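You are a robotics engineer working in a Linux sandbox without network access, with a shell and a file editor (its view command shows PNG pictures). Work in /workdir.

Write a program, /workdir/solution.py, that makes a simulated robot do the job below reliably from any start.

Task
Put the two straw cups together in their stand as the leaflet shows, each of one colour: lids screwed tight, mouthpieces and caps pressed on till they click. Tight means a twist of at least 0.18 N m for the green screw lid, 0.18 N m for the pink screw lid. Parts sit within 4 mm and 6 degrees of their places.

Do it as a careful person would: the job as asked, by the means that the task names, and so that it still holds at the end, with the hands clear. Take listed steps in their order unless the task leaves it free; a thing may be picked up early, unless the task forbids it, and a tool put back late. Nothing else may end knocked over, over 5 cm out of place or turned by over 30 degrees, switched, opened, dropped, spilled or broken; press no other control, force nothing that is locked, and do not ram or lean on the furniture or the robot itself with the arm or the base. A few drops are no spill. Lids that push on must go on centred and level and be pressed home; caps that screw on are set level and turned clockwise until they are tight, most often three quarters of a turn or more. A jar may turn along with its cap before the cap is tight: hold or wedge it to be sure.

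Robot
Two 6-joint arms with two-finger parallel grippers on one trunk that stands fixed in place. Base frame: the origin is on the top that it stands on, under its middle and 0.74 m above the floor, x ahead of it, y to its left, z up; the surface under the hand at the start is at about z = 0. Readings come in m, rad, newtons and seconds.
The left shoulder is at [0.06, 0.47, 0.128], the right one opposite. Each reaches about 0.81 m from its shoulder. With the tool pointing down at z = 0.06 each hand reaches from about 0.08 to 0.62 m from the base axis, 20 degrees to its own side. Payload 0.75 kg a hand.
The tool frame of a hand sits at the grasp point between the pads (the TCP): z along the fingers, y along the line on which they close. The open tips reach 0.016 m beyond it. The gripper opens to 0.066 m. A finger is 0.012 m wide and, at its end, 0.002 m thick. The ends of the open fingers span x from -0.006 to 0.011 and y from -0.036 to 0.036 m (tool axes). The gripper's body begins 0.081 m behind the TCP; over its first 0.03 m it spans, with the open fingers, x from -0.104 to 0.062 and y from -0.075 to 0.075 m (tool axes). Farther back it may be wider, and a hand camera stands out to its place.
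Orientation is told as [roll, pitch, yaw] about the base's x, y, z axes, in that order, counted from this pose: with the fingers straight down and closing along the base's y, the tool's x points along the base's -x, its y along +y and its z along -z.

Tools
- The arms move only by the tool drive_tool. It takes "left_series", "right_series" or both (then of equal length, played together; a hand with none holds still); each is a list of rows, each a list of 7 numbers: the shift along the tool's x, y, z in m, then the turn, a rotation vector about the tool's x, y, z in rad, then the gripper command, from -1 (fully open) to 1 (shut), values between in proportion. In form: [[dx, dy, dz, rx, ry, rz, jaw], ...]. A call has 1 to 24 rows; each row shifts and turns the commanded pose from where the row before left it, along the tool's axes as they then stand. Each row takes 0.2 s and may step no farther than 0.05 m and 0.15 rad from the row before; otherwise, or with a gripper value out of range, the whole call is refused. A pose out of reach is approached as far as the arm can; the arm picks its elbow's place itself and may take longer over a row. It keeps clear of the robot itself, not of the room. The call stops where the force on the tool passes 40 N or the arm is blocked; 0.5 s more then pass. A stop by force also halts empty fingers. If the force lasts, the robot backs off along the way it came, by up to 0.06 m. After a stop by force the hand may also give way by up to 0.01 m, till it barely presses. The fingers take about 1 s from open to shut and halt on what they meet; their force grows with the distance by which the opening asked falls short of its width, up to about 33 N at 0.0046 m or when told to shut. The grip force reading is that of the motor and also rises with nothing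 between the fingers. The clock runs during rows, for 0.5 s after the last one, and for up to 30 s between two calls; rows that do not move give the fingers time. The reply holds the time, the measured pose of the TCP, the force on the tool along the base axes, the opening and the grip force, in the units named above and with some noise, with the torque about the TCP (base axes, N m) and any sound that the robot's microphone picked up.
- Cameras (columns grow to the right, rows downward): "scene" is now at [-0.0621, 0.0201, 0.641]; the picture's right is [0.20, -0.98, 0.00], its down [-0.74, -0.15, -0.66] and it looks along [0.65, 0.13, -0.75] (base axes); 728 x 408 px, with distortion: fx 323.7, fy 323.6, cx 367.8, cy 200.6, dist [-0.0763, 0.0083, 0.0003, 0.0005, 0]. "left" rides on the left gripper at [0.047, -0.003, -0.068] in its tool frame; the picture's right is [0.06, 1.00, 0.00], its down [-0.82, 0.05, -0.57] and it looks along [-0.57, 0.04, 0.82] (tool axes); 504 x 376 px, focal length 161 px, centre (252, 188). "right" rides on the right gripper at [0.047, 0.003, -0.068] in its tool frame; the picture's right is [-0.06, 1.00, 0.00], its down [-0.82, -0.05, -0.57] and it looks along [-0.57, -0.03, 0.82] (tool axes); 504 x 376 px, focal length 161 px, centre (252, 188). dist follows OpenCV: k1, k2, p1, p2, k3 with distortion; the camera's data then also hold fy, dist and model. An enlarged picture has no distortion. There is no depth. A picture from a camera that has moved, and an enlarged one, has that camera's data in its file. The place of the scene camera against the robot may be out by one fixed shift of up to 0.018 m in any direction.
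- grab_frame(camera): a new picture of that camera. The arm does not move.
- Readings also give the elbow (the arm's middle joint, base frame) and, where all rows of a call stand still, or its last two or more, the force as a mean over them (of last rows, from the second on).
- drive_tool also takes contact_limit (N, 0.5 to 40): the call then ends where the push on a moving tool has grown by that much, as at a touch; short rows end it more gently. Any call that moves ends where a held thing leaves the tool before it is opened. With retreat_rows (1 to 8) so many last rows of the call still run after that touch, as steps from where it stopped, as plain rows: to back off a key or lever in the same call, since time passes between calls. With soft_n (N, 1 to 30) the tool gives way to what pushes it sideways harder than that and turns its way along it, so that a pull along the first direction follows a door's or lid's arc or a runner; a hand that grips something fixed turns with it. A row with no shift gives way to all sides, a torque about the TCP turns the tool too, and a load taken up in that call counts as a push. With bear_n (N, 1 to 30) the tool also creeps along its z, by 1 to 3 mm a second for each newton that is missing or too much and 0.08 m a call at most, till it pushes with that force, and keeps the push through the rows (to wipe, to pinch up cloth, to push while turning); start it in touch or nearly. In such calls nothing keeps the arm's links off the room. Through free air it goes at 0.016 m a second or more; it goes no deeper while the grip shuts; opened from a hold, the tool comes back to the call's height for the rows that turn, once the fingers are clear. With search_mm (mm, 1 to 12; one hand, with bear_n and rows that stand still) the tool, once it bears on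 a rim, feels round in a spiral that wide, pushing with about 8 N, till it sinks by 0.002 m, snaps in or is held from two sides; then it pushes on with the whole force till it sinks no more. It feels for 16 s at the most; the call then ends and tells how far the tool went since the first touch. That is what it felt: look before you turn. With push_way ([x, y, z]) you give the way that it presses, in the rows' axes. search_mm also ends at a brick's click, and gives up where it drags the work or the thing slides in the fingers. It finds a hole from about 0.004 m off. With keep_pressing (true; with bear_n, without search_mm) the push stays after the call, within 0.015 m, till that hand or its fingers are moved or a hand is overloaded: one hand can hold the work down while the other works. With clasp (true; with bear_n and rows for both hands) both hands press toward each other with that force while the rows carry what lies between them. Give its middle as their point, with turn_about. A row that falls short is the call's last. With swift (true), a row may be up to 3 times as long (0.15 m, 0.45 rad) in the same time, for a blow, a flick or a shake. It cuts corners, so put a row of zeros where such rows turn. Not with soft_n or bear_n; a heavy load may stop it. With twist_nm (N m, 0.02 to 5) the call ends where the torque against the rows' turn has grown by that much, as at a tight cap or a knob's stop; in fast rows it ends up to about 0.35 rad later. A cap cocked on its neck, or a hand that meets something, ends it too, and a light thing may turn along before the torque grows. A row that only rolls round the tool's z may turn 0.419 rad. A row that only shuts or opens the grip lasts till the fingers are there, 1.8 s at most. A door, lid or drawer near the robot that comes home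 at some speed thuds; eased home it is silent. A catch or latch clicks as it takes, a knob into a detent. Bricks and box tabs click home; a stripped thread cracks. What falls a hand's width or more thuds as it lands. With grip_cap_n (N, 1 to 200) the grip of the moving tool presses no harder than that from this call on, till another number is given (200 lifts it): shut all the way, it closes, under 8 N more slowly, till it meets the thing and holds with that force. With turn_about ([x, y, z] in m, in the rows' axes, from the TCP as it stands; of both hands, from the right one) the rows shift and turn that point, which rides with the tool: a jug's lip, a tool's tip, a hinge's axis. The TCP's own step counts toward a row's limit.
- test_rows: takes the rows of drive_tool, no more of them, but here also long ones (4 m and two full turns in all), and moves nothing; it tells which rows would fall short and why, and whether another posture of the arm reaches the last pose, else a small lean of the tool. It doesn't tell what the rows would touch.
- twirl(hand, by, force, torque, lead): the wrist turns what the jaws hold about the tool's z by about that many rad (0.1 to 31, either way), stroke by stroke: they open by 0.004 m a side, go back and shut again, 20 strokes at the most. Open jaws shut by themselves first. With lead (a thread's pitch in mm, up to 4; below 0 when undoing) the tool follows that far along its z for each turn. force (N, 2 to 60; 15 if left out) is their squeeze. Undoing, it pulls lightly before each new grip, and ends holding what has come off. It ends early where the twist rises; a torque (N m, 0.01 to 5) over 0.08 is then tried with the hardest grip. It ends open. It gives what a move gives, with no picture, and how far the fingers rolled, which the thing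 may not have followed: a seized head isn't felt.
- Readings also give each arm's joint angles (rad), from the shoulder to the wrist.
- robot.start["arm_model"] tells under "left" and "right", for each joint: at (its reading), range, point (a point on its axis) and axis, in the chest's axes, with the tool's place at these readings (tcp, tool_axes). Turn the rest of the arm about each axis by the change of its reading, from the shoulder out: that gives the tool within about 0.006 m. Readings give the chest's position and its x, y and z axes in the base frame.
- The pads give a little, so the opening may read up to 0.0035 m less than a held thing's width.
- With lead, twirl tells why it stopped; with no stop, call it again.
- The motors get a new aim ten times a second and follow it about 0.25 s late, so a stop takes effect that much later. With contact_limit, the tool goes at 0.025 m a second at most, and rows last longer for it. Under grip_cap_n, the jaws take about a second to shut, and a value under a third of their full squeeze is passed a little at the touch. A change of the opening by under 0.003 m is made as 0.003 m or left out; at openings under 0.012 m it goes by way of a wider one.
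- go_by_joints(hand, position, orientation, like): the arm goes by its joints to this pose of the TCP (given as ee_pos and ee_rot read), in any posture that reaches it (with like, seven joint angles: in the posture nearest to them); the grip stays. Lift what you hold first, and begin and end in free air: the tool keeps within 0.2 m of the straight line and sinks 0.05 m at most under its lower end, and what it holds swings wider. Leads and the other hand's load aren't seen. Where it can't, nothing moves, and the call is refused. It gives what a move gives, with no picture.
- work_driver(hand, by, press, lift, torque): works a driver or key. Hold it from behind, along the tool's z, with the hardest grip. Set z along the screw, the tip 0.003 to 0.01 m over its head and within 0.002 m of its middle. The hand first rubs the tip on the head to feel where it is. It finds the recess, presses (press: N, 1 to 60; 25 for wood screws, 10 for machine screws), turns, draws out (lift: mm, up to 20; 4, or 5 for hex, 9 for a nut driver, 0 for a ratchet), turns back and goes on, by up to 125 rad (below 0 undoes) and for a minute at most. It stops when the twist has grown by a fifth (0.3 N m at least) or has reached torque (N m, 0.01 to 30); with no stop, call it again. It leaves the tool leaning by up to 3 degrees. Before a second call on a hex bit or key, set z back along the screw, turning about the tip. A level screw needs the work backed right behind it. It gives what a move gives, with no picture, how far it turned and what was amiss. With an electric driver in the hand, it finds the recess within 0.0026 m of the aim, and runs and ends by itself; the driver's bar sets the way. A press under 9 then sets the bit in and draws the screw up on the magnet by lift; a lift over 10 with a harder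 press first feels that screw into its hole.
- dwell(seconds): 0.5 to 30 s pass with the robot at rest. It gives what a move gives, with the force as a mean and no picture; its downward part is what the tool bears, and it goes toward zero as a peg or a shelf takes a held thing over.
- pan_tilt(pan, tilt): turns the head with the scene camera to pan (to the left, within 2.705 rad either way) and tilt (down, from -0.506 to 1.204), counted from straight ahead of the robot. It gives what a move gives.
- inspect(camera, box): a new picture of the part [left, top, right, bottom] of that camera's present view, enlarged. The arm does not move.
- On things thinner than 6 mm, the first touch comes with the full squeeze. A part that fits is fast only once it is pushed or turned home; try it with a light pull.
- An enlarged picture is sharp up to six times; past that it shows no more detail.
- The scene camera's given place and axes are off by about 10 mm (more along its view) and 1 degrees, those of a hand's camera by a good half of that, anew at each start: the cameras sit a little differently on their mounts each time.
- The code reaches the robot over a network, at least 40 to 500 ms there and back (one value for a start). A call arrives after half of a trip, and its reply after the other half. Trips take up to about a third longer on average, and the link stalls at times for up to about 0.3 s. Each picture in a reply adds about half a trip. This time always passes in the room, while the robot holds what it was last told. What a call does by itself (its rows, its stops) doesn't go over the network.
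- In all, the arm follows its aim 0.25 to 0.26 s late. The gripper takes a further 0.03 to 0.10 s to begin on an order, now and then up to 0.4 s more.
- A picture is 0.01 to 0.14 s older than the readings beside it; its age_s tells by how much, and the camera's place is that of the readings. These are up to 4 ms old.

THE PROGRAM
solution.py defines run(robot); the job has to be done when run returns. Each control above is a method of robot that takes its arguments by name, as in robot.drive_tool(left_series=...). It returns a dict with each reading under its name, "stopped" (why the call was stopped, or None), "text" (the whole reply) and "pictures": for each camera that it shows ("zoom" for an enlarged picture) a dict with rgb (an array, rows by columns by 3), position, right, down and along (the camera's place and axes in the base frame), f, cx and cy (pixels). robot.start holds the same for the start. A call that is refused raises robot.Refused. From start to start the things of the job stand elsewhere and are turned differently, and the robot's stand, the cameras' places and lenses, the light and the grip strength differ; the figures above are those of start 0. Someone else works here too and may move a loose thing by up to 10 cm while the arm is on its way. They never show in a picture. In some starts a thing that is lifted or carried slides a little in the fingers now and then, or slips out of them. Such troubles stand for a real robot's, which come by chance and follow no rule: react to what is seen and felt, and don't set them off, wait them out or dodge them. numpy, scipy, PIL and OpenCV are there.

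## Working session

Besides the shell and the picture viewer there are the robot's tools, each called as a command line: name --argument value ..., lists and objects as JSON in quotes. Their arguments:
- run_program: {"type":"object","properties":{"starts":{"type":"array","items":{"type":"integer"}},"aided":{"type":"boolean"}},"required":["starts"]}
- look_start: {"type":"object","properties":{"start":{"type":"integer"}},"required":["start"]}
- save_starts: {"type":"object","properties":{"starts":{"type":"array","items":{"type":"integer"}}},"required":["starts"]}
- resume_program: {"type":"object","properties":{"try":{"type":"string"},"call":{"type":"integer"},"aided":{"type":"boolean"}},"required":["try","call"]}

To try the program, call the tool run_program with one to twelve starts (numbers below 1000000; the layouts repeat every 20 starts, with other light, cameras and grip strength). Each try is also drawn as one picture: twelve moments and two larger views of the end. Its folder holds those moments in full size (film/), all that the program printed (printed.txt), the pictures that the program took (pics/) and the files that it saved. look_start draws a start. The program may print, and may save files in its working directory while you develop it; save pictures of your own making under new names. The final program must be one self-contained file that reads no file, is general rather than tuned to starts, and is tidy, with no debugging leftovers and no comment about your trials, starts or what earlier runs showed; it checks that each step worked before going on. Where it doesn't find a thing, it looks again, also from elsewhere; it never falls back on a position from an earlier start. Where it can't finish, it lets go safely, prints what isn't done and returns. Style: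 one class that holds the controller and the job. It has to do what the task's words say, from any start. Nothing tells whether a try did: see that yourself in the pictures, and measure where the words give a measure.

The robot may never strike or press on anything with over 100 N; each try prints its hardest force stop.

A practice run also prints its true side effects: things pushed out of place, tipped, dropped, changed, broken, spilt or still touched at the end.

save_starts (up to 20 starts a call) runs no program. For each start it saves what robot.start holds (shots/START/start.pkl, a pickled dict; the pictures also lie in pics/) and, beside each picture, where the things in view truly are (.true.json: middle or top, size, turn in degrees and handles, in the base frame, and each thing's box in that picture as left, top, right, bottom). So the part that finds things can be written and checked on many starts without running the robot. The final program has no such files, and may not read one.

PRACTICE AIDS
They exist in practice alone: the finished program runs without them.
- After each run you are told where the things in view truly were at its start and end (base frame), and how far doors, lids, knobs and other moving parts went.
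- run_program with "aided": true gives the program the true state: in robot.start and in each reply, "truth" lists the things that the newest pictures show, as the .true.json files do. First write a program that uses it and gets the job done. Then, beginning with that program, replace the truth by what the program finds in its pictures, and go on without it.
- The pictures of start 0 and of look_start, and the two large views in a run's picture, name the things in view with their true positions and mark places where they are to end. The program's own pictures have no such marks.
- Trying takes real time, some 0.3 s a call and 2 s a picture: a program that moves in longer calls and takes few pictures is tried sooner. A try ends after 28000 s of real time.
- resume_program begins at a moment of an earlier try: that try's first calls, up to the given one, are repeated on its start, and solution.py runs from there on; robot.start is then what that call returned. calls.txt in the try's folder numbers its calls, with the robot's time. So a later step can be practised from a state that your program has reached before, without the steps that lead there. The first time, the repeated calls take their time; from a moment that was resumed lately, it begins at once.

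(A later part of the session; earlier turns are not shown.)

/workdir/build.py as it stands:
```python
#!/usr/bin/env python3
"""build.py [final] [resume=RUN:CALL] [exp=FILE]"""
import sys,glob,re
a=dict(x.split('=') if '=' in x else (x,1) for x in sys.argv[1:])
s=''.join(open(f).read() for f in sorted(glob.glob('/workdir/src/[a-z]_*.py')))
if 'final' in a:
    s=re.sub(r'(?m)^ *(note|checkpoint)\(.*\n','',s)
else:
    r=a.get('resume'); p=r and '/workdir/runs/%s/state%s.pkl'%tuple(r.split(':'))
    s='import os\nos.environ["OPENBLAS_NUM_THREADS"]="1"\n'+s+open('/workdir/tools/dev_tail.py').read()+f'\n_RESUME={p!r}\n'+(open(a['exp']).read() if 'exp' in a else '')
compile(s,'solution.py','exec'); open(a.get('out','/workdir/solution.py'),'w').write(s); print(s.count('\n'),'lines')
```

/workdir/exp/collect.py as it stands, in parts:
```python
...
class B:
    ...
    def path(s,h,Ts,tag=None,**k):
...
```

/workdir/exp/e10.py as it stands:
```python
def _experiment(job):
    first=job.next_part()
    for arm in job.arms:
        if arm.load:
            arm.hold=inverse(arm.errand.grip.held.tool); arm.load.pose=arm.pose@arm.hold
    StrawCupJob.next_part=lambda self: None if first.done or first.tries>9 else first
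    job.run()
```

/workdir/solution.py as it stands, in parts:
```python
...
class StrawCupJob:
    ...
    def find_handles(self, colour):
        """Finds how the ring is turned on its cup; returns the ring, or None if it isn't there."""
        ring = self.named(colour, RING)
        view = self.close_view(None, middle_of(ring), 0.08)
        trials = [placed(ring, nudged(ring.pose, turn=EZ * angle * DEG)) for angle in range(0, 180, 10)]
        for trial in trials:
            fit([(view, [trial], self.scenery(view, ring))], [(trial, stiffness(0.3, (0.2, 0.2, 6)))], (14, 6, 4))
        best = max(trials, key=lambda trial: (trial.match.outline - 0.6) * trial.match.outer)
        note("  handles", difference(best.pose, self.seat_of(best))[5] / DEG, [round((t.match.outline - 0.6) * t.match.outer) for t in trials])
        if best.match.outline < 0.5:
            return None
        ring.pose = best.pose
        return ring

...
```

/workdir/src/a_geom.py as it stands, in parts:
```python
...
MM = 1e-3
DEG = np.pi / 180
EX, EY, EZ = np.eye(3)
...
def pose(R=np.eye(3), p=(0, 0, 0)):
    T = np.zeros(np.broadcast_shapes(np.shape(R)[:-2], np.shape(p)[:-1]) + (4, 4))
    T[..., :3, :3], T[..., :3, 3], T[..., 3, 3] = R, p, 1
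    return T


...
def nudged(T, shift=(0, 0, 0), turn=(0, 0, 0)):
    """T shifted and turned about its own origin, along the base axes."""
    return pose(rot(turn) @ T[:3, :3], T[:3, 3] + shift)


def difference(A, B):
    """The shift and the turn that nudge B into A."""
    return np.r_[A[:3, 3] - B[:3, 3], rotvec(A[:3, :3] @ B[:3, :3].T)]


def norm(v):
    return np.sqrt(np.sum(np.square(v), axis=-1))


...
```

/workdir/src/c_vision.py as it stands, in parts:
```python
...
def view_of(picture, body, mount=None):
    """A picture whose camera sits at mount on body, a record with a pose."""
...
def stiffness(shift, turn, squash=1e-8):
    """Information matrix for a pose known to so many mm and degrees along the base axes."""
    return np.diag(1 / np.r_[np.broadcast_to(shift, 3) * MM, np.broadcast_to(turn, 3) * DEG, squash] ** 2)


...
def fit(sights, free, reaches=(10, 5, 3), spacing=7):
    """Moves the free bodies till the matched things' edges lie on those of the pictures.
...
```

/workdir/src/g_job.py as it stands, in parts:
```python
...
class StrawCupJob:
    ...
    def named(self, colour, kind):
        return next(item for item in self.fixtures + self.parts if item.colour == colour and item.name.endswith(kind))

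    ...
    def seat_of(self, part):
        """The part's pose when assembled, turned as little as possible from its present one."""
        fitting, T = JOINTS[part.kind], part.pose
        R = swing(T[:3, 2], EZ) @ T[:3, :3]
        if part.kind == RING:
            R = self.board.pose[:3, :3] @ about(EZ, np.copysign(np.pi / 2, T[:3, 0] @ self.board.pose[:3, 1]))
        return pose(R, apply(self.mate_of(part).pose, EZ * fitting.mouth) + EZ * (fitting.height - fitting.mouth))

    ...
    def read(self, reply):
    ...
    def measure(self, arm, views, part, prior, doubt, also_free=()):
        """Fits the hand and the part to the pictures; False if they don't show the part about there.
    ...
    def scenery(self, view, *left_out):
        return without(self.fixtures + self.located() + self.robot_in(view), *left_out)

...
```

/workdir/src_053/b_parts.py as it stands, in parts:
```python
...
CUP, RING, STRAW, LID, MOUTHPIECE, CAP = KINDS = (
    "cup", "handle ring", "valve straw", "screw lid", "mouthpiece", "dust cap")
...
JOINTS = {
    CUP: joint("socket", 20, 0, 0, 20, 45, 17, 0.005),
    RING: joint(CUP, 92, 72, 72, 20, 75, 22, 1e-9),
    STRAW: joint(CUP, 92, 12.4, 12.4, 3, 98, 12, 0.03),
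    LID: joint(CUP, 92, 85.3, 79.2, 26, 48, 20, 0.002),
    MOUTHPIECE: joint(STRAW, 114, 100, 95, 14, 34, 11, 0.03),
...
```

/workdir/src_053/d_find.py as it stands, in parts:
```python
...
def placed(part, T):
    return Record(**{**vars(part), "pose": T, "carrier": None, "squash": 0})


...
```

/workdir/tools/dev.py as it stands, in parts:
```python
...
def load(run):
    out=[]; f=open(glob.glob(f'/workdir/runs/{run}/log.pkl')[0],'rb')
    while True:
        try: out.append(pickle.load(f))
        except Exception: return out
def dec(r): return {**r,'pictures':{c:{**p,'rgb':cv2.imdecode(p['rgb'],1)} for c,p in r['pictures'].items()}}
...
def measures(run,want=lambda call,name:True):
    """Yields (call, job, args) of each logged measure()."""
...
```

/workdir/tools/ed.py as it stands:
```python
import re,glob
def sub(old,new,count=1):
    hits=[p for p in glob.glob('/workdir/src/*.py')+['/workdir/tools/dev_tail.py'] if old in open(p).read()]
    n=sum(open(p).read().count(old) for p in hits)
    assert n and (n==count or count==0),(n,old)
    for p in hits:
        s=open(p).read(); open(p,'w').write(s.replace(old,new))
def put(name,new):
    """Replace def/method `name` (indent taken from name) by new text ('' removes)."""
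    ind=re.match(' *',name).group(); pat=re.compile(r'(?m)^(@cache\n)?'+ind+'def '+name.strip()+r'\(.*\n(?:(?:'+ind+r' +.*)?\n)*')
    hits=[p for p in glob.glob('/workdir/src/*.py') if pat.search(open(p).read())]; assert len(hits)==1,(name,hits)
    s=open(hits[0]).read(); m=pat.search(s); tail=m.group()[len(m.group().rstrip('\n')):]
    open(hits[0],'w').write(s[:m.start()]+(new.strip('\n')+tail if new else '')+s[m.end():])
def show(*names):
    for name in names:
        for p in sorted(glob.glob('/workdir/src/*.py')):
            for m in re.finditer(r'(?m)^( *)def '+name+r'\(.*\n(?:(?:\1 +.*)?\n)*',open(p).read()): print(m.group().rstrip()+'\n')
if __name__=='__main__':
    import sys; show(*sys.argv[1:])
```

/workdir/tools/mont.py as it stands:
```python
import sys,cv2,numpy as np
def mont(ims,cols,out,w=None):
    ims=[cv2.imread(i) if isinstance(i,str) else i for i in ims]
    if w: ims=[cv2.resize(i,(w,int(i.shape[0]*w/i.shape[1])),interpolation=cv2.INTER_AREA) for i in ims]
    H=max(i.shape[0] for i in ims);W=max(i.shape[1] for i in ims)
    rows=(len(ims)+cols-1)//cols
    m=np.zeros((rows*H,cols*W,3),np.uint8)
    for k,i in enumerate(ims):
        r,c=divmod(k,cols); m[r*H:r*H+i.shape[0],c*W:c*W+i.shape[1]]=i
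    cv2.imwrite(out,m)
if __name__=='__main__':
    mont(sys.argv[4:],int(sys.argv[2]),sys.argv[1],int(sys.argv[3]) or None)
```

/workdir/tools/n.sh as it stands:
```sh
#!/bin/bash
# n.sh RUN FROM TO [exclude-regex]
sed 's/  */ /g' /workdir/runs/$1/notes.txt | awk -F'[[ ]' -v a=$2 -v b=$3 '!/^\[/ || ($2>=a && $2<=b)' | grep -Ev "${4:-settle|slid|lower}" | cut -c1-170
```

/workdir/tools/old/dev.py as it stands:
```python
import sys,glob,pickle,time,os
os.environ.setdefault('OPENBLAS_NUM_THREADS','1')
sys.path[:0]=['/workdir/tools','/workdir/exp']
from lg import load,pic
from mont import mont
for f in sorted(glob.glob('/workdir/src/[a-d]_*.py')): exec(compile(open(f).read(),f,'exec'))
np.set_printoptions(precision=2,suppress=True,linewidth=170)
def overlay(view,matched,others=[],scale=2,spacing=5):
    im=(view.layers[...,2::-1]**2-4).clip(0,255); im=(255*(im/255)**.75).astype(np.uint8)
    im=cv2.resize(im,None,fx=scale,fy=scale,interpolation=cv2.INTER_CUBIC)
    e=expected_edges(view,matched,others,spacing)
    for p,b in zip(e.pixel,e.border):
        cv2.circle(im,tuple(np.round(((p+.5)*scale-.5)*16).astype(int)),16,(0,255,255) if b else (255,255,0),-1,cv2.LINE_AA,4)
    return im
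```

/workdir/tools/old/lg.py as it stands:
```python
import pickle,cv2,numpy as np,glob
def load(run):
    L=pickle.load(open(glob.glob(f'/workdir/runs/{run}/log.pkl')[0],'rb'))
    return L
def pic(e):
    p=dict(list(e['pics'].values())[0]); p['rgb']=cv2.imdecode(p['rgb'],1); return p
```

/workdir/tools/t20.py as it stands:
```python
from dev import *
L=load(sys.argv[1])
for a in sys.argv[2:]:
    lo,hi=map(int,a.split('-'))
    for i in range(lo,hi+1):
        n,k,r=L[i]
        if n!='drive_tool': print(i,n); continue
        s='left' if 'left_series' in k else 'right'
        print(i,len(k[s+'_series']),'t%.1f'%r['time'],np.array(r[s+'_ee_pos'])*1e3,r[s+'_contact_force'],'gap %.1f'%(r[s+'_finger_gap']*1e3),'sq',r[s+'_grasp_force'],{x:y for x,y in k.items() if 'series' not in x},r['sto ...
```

```bash
cd /workdir; tools/n.sh 054_start318 367 440 'settle|lower|slid' | cut -c1-200; cd tools; cat > t55.py <<'EOF'
from dev import *
L=load('053_start405'); fs=[]
for c in (618,623,658,660,665):
    n,k,r=L[c]; im=dec(r)['pictures']['zoom']['rgb']; f=f'/tmp/h{c}.png'; cv2.imwrite(f,im[...,::-1]); fs.append(f)
    t=[x for x in r.get('truth',[]) if 'pink handle' in str(x) or 'pink cup' in str(x)]
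    print(c,n,k,[{a:b for a,b in x.items() if a in('name','middle','turn','turn_deg','turned')} for x in t] if t else r.get('truth') and str(r['truth'])[:200])
mont('/tmp/m.png',3,620,fs)
EOF
python3 t55.py | cut -c1-400; python3 t20.py 053_start405 606-621 650-662 | cut -c1-200; cd ..; tools/n.sh 053_start405 570 760 | grep -E 'roll|handles|TROUBLE' | cut -c1-60 | awk '{printf "%s; ", $0}' | sed 's/ o1[0-9]*\]//g; s/roll //g'
```

```text
[367 o0] checkpoint 0
[369 o0] WIDER pink valve straw 0.14 35 0.49 45
[369 o2] measure [ 0.13 0.06 0.2 -0.35 0.03 -0.22] pink valve straw 0.94 86 0.86 21 
[369 o2] in hand [ 0.87 -0.89 0.78 6.54 49.51 -13.74] 11.42
[369 o2] put down pink valve straw [148.53 80.58 45. ]
[379 o2] checkpoint 544.90
[385 o2] stand [-0.13 -0.09 -0. -0. -0. -0.03]
[385 o3] plan pink valve straw right 0.58 0.00 0.08 0.50 tilt 15.29 60.00 10.00 23.00 0
[389 o3] WIDER pink valve straw 0.68 133 0.70 37
[389 o5] measure [ 0.32 0.95 -0.17 -0.16 0.07 0.06] pink valve straw 0.91 137 0.89 35 
[389 o5] rival [114.97 119.47 18.03] 74.89 49.50 49.90
[389 o5] pick moved [ 4.41 2.18 -13.45 -0.35 -0.45 -0.16] 30.00 19.33
[391 o5] plan pink valve straw left 0.43 0.00 0.21 0.21 tilt 35.68 40.00 10.00 23.00 0
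[394 o7] measure [ 0.4 0.05 -0.78 -0.09 -0.11 -0.05] pink valve straw 0.91 160 0.92 36 
[394 o7] rival [114.89 119.54 17.89] 74.68 58.60 59.00
[394 o7] pick moved [-0.28 -0.03 0.65 -0.11 -0.08 -0.01] 17.29 17.93
[398 o7] gripped 7.60 10.00 16.20
[401 o9] measure [ 0.96 0.04 -0.9 -0.03 0.07 -0.11] pink valve straw 0.93 168 0.92 48 
[401 o9] in hand [-1.2 0.09 1.14 -0.48 -0.05 -0.54] 13.68
[404 o11] measure [-0.51 0.63 0.15 -0.13 -0.08 -0.14] pink valve straw 0.98 108 0.84 82 
[404 o11] off pink valve straw [ 0.18 3.91 94.9 ] 1.76 13.20 mate [ 0.85 -67.98 19.39] 0.27
[407 o13] measure [-0.42 0.41 -0.31 -0.07 -0.05 -0.11] pink valve straw 1.00 42 0.77 106 
[407 o13] off pink valve straw [ 1.19 0.84 18.78] 0.53 12.75 mate [ 0.67 -67.98 19.39] 0.17
[417 o15] measure [-0.23 0.25 -0.22 -0.1 -0.05 -0.13] pink valve straw 1.00 28 0.71 86 
[417 o15] off pink valve straw [0.52 0.15 4.5 ] 0.34 12.62 mate [ 0.56 -67.88 19.4 ] 0.07
[423 o17] measure [-0.3 0.27 -0.24 -0.07 -0.05 -0.13] pink valve straw 1.00 19 0.68 77 
[423 o17] off pink valve straw [0.74 0.52 0.52] 0.46 12.40 mate [ 0.55 -67.91 19.39] 0.06
[428 o19] measure [ 0.14 0.34 -0.18 -0.08 0.05 -0.19] pink valve straw 1.00 56 0.96 90 
[428 o19] off pink valve straw [ 0.29 0.18 -0.24] 0.32 0.00 mate [ 0.46 -67.89 19.38] 0.05
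[428 o19] checkpoint 612.50
[433 o19] stand [-0.1 -0.08 -0. -0. -0. 0.03]
[433 o20] cpu 12.28 sim 617.90
618 inspect {'camera': 'scene', 'box': [328, 127, 403, 201]} [{'name': 'pink cup'}, {'name': 'pink handle ring'}]
623 inspect {'camera': 'scene', 'box': [329, 116, 403, 189]} [{'name': 'pink cup'}, {'name': 'pink handle ring'}]
658 inspect {'camera': 'scene', 'box': [328, 128, 402, 202]} [{'name': 'pink cup'}, {'name': 'pink handle ring'}]
660 inspect {'camera': 'scene', 'box': [328, 128, 402, 202]} [{'name': 'pink cup'}, {'name': 'pink handle ring'}]
665 inspect {'camera': 'scene', 'box': [328, 117, 402, 190]} [{'name': 'pink cup'}, {'name': 'pink handle ring'}]
606 2 t746.2 [361.7  39.1 134.1] [3.0, -1.6, 13.2] gap 36.0 sq 22.4 {} None None
607 2 t747.2 [361.5  39.  134.1] [5.8, -5.4, 17.6] gap 36.0 sq 22.7 {} None None
608 2 t748.2 [361.2  39.3 134.2] [3.6, -2.0, 20.6] gap 36.0 sq 23.0 {} None None
609 2 t749.2 [361.   39.4 134.1] [3.8, -2.7, 24.3] gap 36.0 sq 22.6 {} None None
610 2 t750.2 [360.8  39.7 133.9] [10.8, -10.1, 34.4] gap 36.0 sq 23.0 {} None None
611 2 t751.3 [360.2  39.6 134. ] [10.5, -10.8, 32.8] gap 36.0 sq 23.1 {} None None
612 2 t752.3 [359.8  39.1 134.1] [9.9, -10.8, 30.1] gap 36.0 sq 22.3 {} None None
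613 2 t753.3 [359.6  38.9 134.3] [3.2, -1.6, 24.9] gap 36.0 sq 23.3 {} None None
614 3 t754.5 [359.3  39.1 134.4] [9.5, -9.7, 23.0] gap 36.0 sq 22.8 {} None None
615 3 t755.7 [359.2  39.2 134.4] [4.6, -3.8, 14.6] gap 36.0 sq 22.9 {} None None
616 3 t756.9 [359.3  39.1 134.5] [3.9, -3.8, 10.3] gap 36.0 sq 22.6 {} None None
617 3 t758.1 [359.5  39.4 134.7] [-4.6, 6.9, 0.2] gap 36.0 sq 22.8 {} None None
618 inspect
619 3 t760.1 [359.5  39.4 134.8] [-1.8, 2.6, 0.0] gap 36.0 sq 23.0 {} None None
620 3 t761.7 [359.4  39.8 134.6] [-0.6, 1.6, 0.0] gap 51.8 sq 0.1 {} None None
621 7 t763.7 [358.2  41.5 184.1] [-6.1, 8.4, -3.4] gap 51.8 sq 0.0 {} None None
650 2 t800.6 [355.5  36.8 134. ] [0.6, -2.4, 24.3] gap 36.7 sq 25.8 {} None None
651 2 t801.6 [355.6  36.6 134.2] [-1.5, 1.9, 24.0] gap 36.7 sq 25.8 {} None None
652 2 t802.6 [355.6  36.6 134.2] [3.7, -6.3, 30.1] gap 36.7 sq 25.7 {} None None
653 2 t803.7 [355.6  36.6 134.2] [-1.0, -1.3, 27.5] gap 36.7 sq 25.9 {} None None
654 3 t804.9 [355.8  36.6 134.2] [-0.4, -1.1, 19.4] gap 36.7 sq 25.7 {} None None
655 3 t806.1 [355.8  36.7 134.3] [3.8, -6.1, 16.5] gap 36.7 sq 25.8 {} None None
656 3 t807.3 [355.8  36.8 134.4] [-3.2, 3.8, 3.3] gap 36.7 sq 25.9 {} None None
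657 3 t808.5 [356.1  36.8 134.8] [2.4, -5.2, 0.7] gap 36.7 sq 25.1 {} None None
658 inspect
659 11 t812.0 [357.1  37.9 136.3] [-2.6, 3.7, -1.5] gap 36.7 sq 25.6 {} None None
660 inspect
661 3 t814.0 [356.5  37.8 136.3] [-4.2, 4.5, -4.0] gap 36.7 sq 26.1 {} None None
662 3 t816.3 [356.8  38.7 137.4] [-4.3, 6.8, -3.2] gap 52.9 sq 0.2 {} None None
[578 1.11 0.03 15.90; [584 1.19 0.10 24.40; [585 1.26 0.15 27.40; [586 1.30 0.15 23.10; [589 1.34 0.10 24.30; [591 1.42 0.12 22.60; [593 1.49 0.17 32.30; [594 1.53 0.19 24.70; [596 1.56 0.17 30.70; [597 1.60 0.20 27.90; [598 1.64 0.19 30.20; [599 1.68 0.24 38.90; [600 1.72 0.25 28.30; [602 1.76 0.26 31.50; [611 1.79 0.09 32.80; [612 1.84 0.33 30.10; [613 1.88 0.40 24.90; [618 handles 89.39 (-64 -64 -61 -51 -51 -34 -20 -12 -1; [618 TROUBLE the pink handles aren't where they should; [643 -2.76 -0.02 11.60; [647 -2.72 0.28 19.70; [649 -2.67 0.26 25.40; [650 -2.64 0.32 24.30; [653 -2.60 0.35 27.50; [658 handles -24.85 (49 -55 -56 -53 -54 -54 -49 -20 3 ; [659 0.10 0.01 -1.50; [660 handles -65.13 (-66 -21 -21 -11 -11 -67 -66 -58 -; [660 TROUBLE the pink handles aren't where they should; [689 -2.77 0.02 15.20; [694 -2.72 0.19 25.30; [695 -2.69 0.33 26.60; [696 -2.66 0.40 25.90; [701 handles -4.55 (-57 13 47 47 -61 -64 -56 -51 -28 0; [702 -2.73 -0.05 0.50; [703 handles -0.24 (46 46 -43 -57 -51 -39 -14 0 5 6 6 ; [ WARN:0@0.826] global loadsave.cpp:275 findDecoder imread_('t'): can't open/read file: check file path/integrity
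[ WARN:0@0.826] global loadsave.cpp:275 findDecoder imread_('m'): can't open/read file: check file path/integrity
[ WARN:0@0.826] global loadsave.cpp:275 findDecoder imread_('p'): can't open/read file: check file path/integrity
[ WARN:0@0.826] global loadsave.cpp:275 findDecoder imread_('m'): can't open/read file: check file path/integrity
[ WARN:0@0.826] global loadsave.cpp:275 findDecoder imread_('p'): can't open/read file: check file path/integrity
[ WARN:0@0.826] global loadsave.cpp:275 findDecoder imread_('n'): can't open/read file: check file path/integrity
[ WARN:0@0.826] global loadsave.cpp:275 findDecoder imread_('g'): can't open/read file: check file path/integrity
Traceback (most recent call last):
  File "/workdir/tools/t55.py", line 7, in <module>
    mont('/tmp/m.png',3,620,fs)
    ~~~~^^^^^^^^^^^^^^^^^^^^^^^
  File "/workdir/tools/mont.py", line 4, in mont
    if w: ims=[cv2.resize(i,(w,int(i.shape[0]*w/i.shape[1])),interpolation=cv2.INTER_AREA) for i in ims]
                                   ^^^^^^^
AttributeError: 'NoneType' object has no attribute 'shape'
```

View /tmp/m.png

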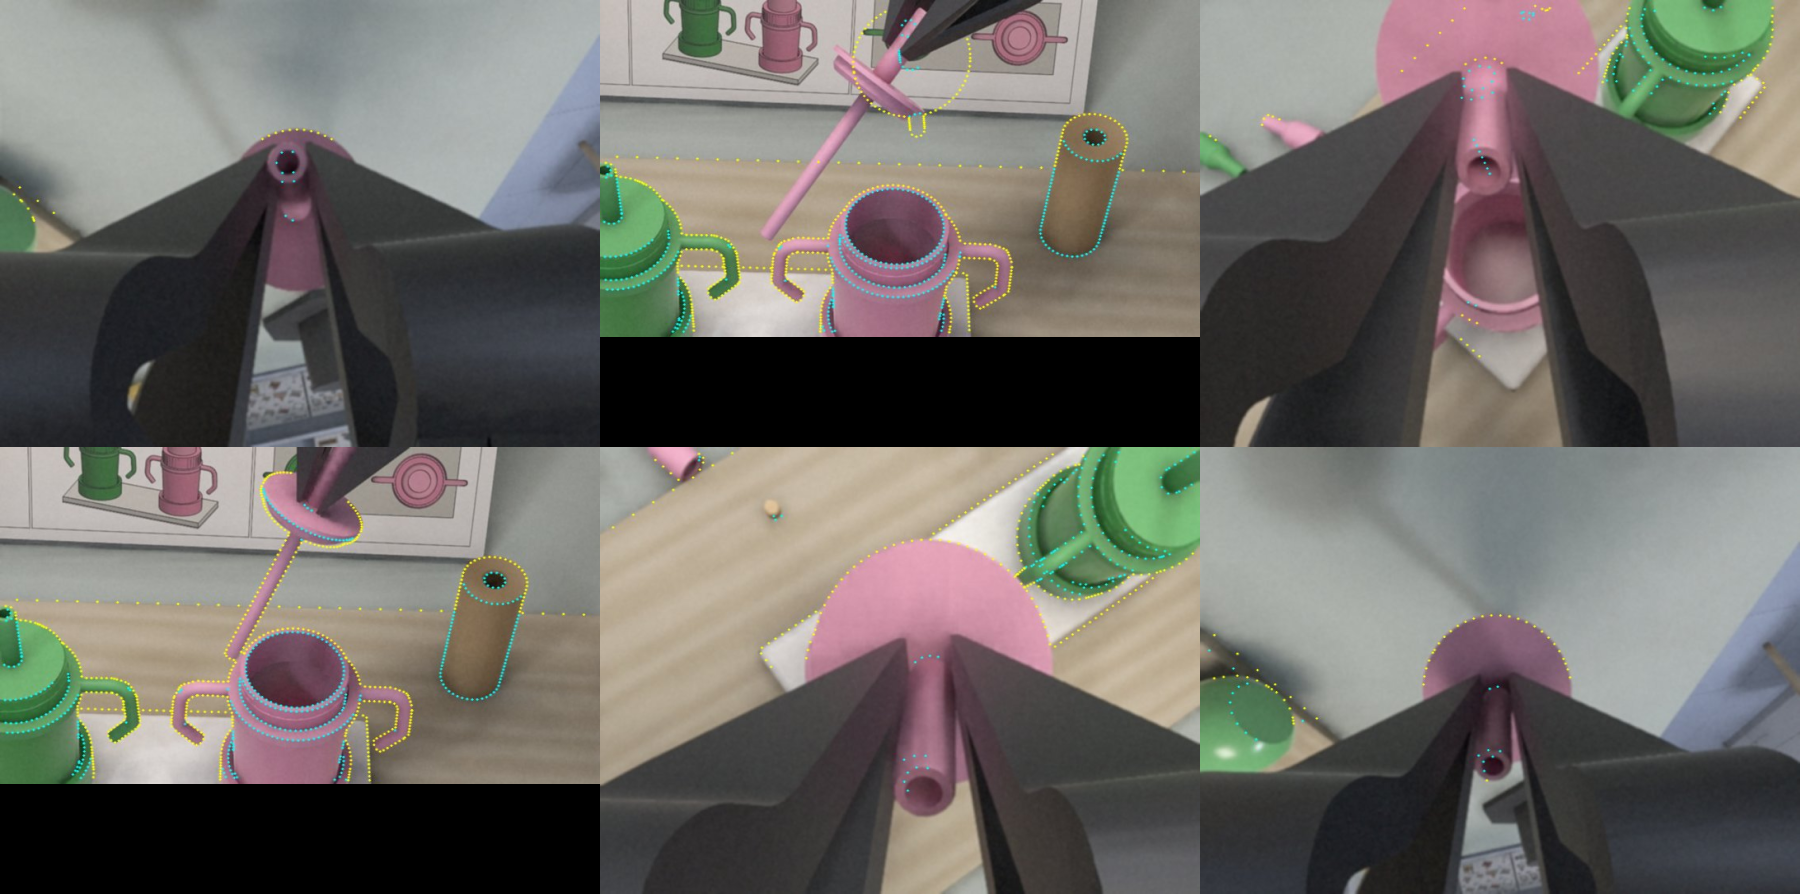

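```bash
cd /workdir/tools; python3 mont.py /tmp/m.png 3 620 /tmp/h618.png /tmp/h658.png /tmp/h660.png; cat > t56.py <<'EOF'
from dev import *
import dev
dev.note=lambda *a:None
res=[]
for d in sorted(glob.glob('/workdir/runs/053_*')+glob.glob('/workdir/runs/049_*'))[int(sys.argv[1])::2]:
    run=os.path.basename(d); L=load(run)
    H=[int(l.split()[0][1:]) for l in open(d+'/notes.txt') if '] handles' in ' '.join(l.split())]
    M=[int(l.split()[0][1:]) for l in open(d+'/notes.txt') if ' measure ' in l]
    prev={}
    for h in H:
        m=max(c for c in M if c<h)
        if h-m<90: prev.setdefault(m,[]).append(h)
    for call,j,args in measures(run,lambda c,n:c in prev and 'lid' in n):
        j.measure(*args); lid=args[2]; lid.pose=nudged(j.seat_of(lid),-EZ*JOINTS[LID].travel)
        for h in prev[call]:
            j.read(L[h-1][2] if L[h-1][0]=='drive_tool' else L[h-2][2])
            view=view_of(dec(L[h][2])['pictures']['zoom'],j.head); ring=j.named(lid.colour,RING)
            tr={x['name']:x for x in L[h][2]['truth']}
            key=[k for k in tr[ring.name] if 'turn' in k][0]
            true=tr[ring.name][key]; row=[]
            for s,reach in ((0.3,(14,6,4)),((1,1,0.3),(20,10,6,4))):
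                trials=[placed(ring,nudged(ring.pose,turn=EZ*a*DEG)) for a in range(0,180,10)]
                for t in trials: fit([(view,[t],j.scenery(view,ring))],[(t,stiffness(s,(0.2,0.2,6)))],reach)
                b=max(trials,key=lambda t:(t.match.outline-0.6)*t.match.outer)
                row+=[(difference(b.pose,j.seat_of(b))[5]/DEG-(true-90)+90)%180-90,b.match.outline,norm(b.pose[:2,3]-ring.pose[:2,3])/MM]
            print(run,h,true,*['%.2f'%x for x in row],flush=True)
EOF
(timeout 560 python3 t56.py 0 > /tmp/a0.txt 2>&1 &); timeout 560 python3 t56.py 1 > /tmp/a1.txt 2>&1; sleep 15; cat /tmp/a0.txt /tmp/a1.txt | python3 -c "
import sys,numpy as np
R=[l.split() for l in sys.stdin]; bad=[r for r in R if len(r)!=9]; print(bad[:8]); R=[r for r in R if len(r)==9]
A=np.array([r[3:] for r in R],float); print(len(A)); print(np.percentile(abs(A),[0,10,50,90,100],axis=0).round(2))
for r,a in zip(R,A):
    if a[1]<.8 or a[4]<.8 or abs(a[0])>1.5 or abs(a[3])>1.5: print(*r)
"
```

```text
[['Traceback', '(most', 'recent', 'call', 'last):'], ['File', '"/workdir/tools/t56.py",', 'line', '19,', 'in', '<module>'], ['~~~~~~~~~~~~~~~~~~~~~~~~~~~~~~~~~~~~~~~~~^^^'], ['IndexError:', 'list', 'index', 'out', 'of', 'range'], ['Traceback', '(most', 'recent', 'call', 'last):'], ['File', '"/workdir/tools/t56.py",', 'line', '19,', 'in', '<module>'], ['~~~~~~~~~~~~~~~~~~~~~~~~~~~~~~~~~~~~~~~~~^^^'], ['IndexError:', 'list', 'index', 'out', 'of', 'range']]Traceback (most recent call last):
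  File "<string>", line 4, in <module>
    A=np.array([r[3:] for r in R],float); print(len(A)); print(np.percentile(abs(A),[0,10,50,90,100],axis=0).round(2))
ValueError: could not convert string to float: 'in'
```

View /tmp/m.png

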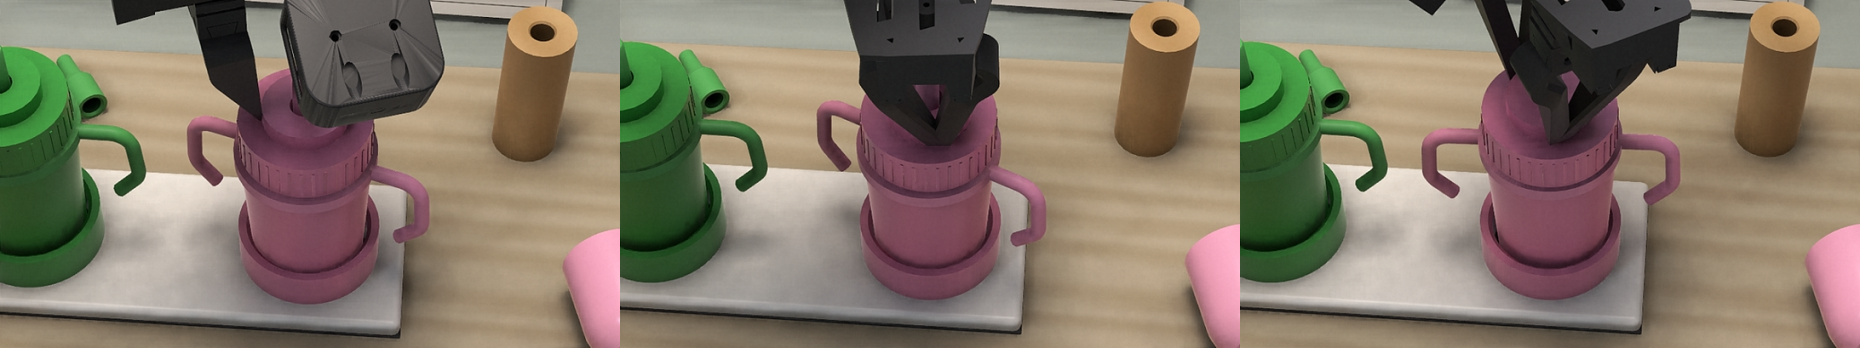

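```bash
cd /workdir/tools; python3 - <<'EOF'
from dev import *
L=load('053_start405')
for c in (562,618,658,660,665): print([x for x in L[c][2]['truth'] if x['name']=='pink handle ring'])
EOF
```

```text
[{'name': 'pink handle ring', 'centre': [0.359, 0.033, 0.074], 'size': [0.121, 0.065, 0.047], 'yaw': -92.0, 'tilt': 0, 'foot_top_z': [0.051, 0.098]}]
[{'name': 'pink handle ring', 'centre': [0.355, 0.034, 0.075], 'size': [0.121, 0.065, 0.047], 'yaw': -108.0, 'tilt': 1, 'foot_top_z': [0.051, 0.099]}]
[{'name': 'pink handle ring', 'centre': [0.356, 0.034, 0.074], 'size': [0.121, 0.065, 0.047], 'yaw': -115.0, 'tilt': 0, 'foot_top_z': [0.051, 0.098]}]
[{'name': 'pink handle ring', 'centre': [0.359, 0.034, 0.076], 'size': [0.121, 0.065, 0.047], 'yaw': 91.0, 'tilt': 1, 'foot_top_z': [0.052, 0.1]}]
[{'name': 'pink handle ring', 'centre': [0.359, 0.034, 0.074], 'size': [0.121, 0.065, 0.047], 'yaw': 91.0, 'tilt': 0, 'foot_top_z': [0.051, 0.098]}]
```

```bash
cd /workdir/tools; sed -i "s/key=\[k for k in tr\[ring.name\] if 'turn' in k\]\[0\]/key='yaw'/; s/((1,1,0.3),(20,10,6,4))/(1,(22,12,6,4))/" t56.py; cat > /tmp/sum.py <<'EOF'
import sys,numpy as np
R=[l.split() for l in sys.stdin]; bad=[r for r in R if len(r)!=9]; print(bad[:8]); R=[r for r in R if len(r)==9 and 'start' in r[0]]
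A=np.array([r[3:] for r in R],float); print(len(A)); print(np.percentile(abs(A),[0,10,50,90,100],axis=0).round(2))
for r,a in zip(R,A):
    if a[1]<.8 or a[4]<.8 or abs(a[0])>1.5 or abs(a[3])>1.5: print(*r)
EOF
(timeout 560 python3 t56.py 0 > /tmp/a0.txt 2>&1 &); timeout 560 python3 t56.py 1 > /tmp/a1.txt 2>&1; sleep 15; cat /tmp/a0.txt /tmp/a1.txt | python3 /tmp/sum.py
```

```text
[]
119
[[0.000e+00 1.700e-01 3.000e-02 0.000e+00 9.300e-01 6.000e-02]
 [3.000e-02 9.600e-01 2.700e-01 1.000e-02 9.600e-01 4.200e-01]
 [2.100e-01 9.800e-01 7.800e-01 1.900e-01 9.800e-01 9.400e-01]
 [4.900e-01 9.800e-01 1.700e+00 4.600e-01 9.900e-01 1.910e+00]
 [8.937e+01 1.000e+00 2.410e+00 7.400e-01 1.000e+00 3.280e+00]]
053_start405 618 -108.0 -72.62 0.17 0.03 0.27 0.98 3.28
053_start405 660 91.0 -89.37 0.31 0.26 -0.14 0.99 2.85
```

```bash
cd /workdir/tools; python3 - <<'EOF'
from ed import *
sub('[(trial, stiffness(0.3, (0.2, 0.2, 6)))], (14, 6, 4))','[(trial, stiffness(1, (0.2, 0.2, 6)))], (22, 12, 6, 4))')
sub('''        ring.pose = best.pose
        return ring''','''        ring.pose = pose(best.pose[:3, :3], ring.pose[:3, 3])
        return ring''')
EOF
cd ..; ./build.py final out=/tmp/f.py; cp solution.py /tmp/dev_sol.py; ./build.py final; python3 tools/lint.py; ./build.py; df -h /workdir | tail -1
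```

```text
2010 lines
2010 lines
unused def __init__
lift_for unused {'self'}
strain unused {'self'}
[]
2145 lines
/dev/vda        252G   23G   59G  28% /
```

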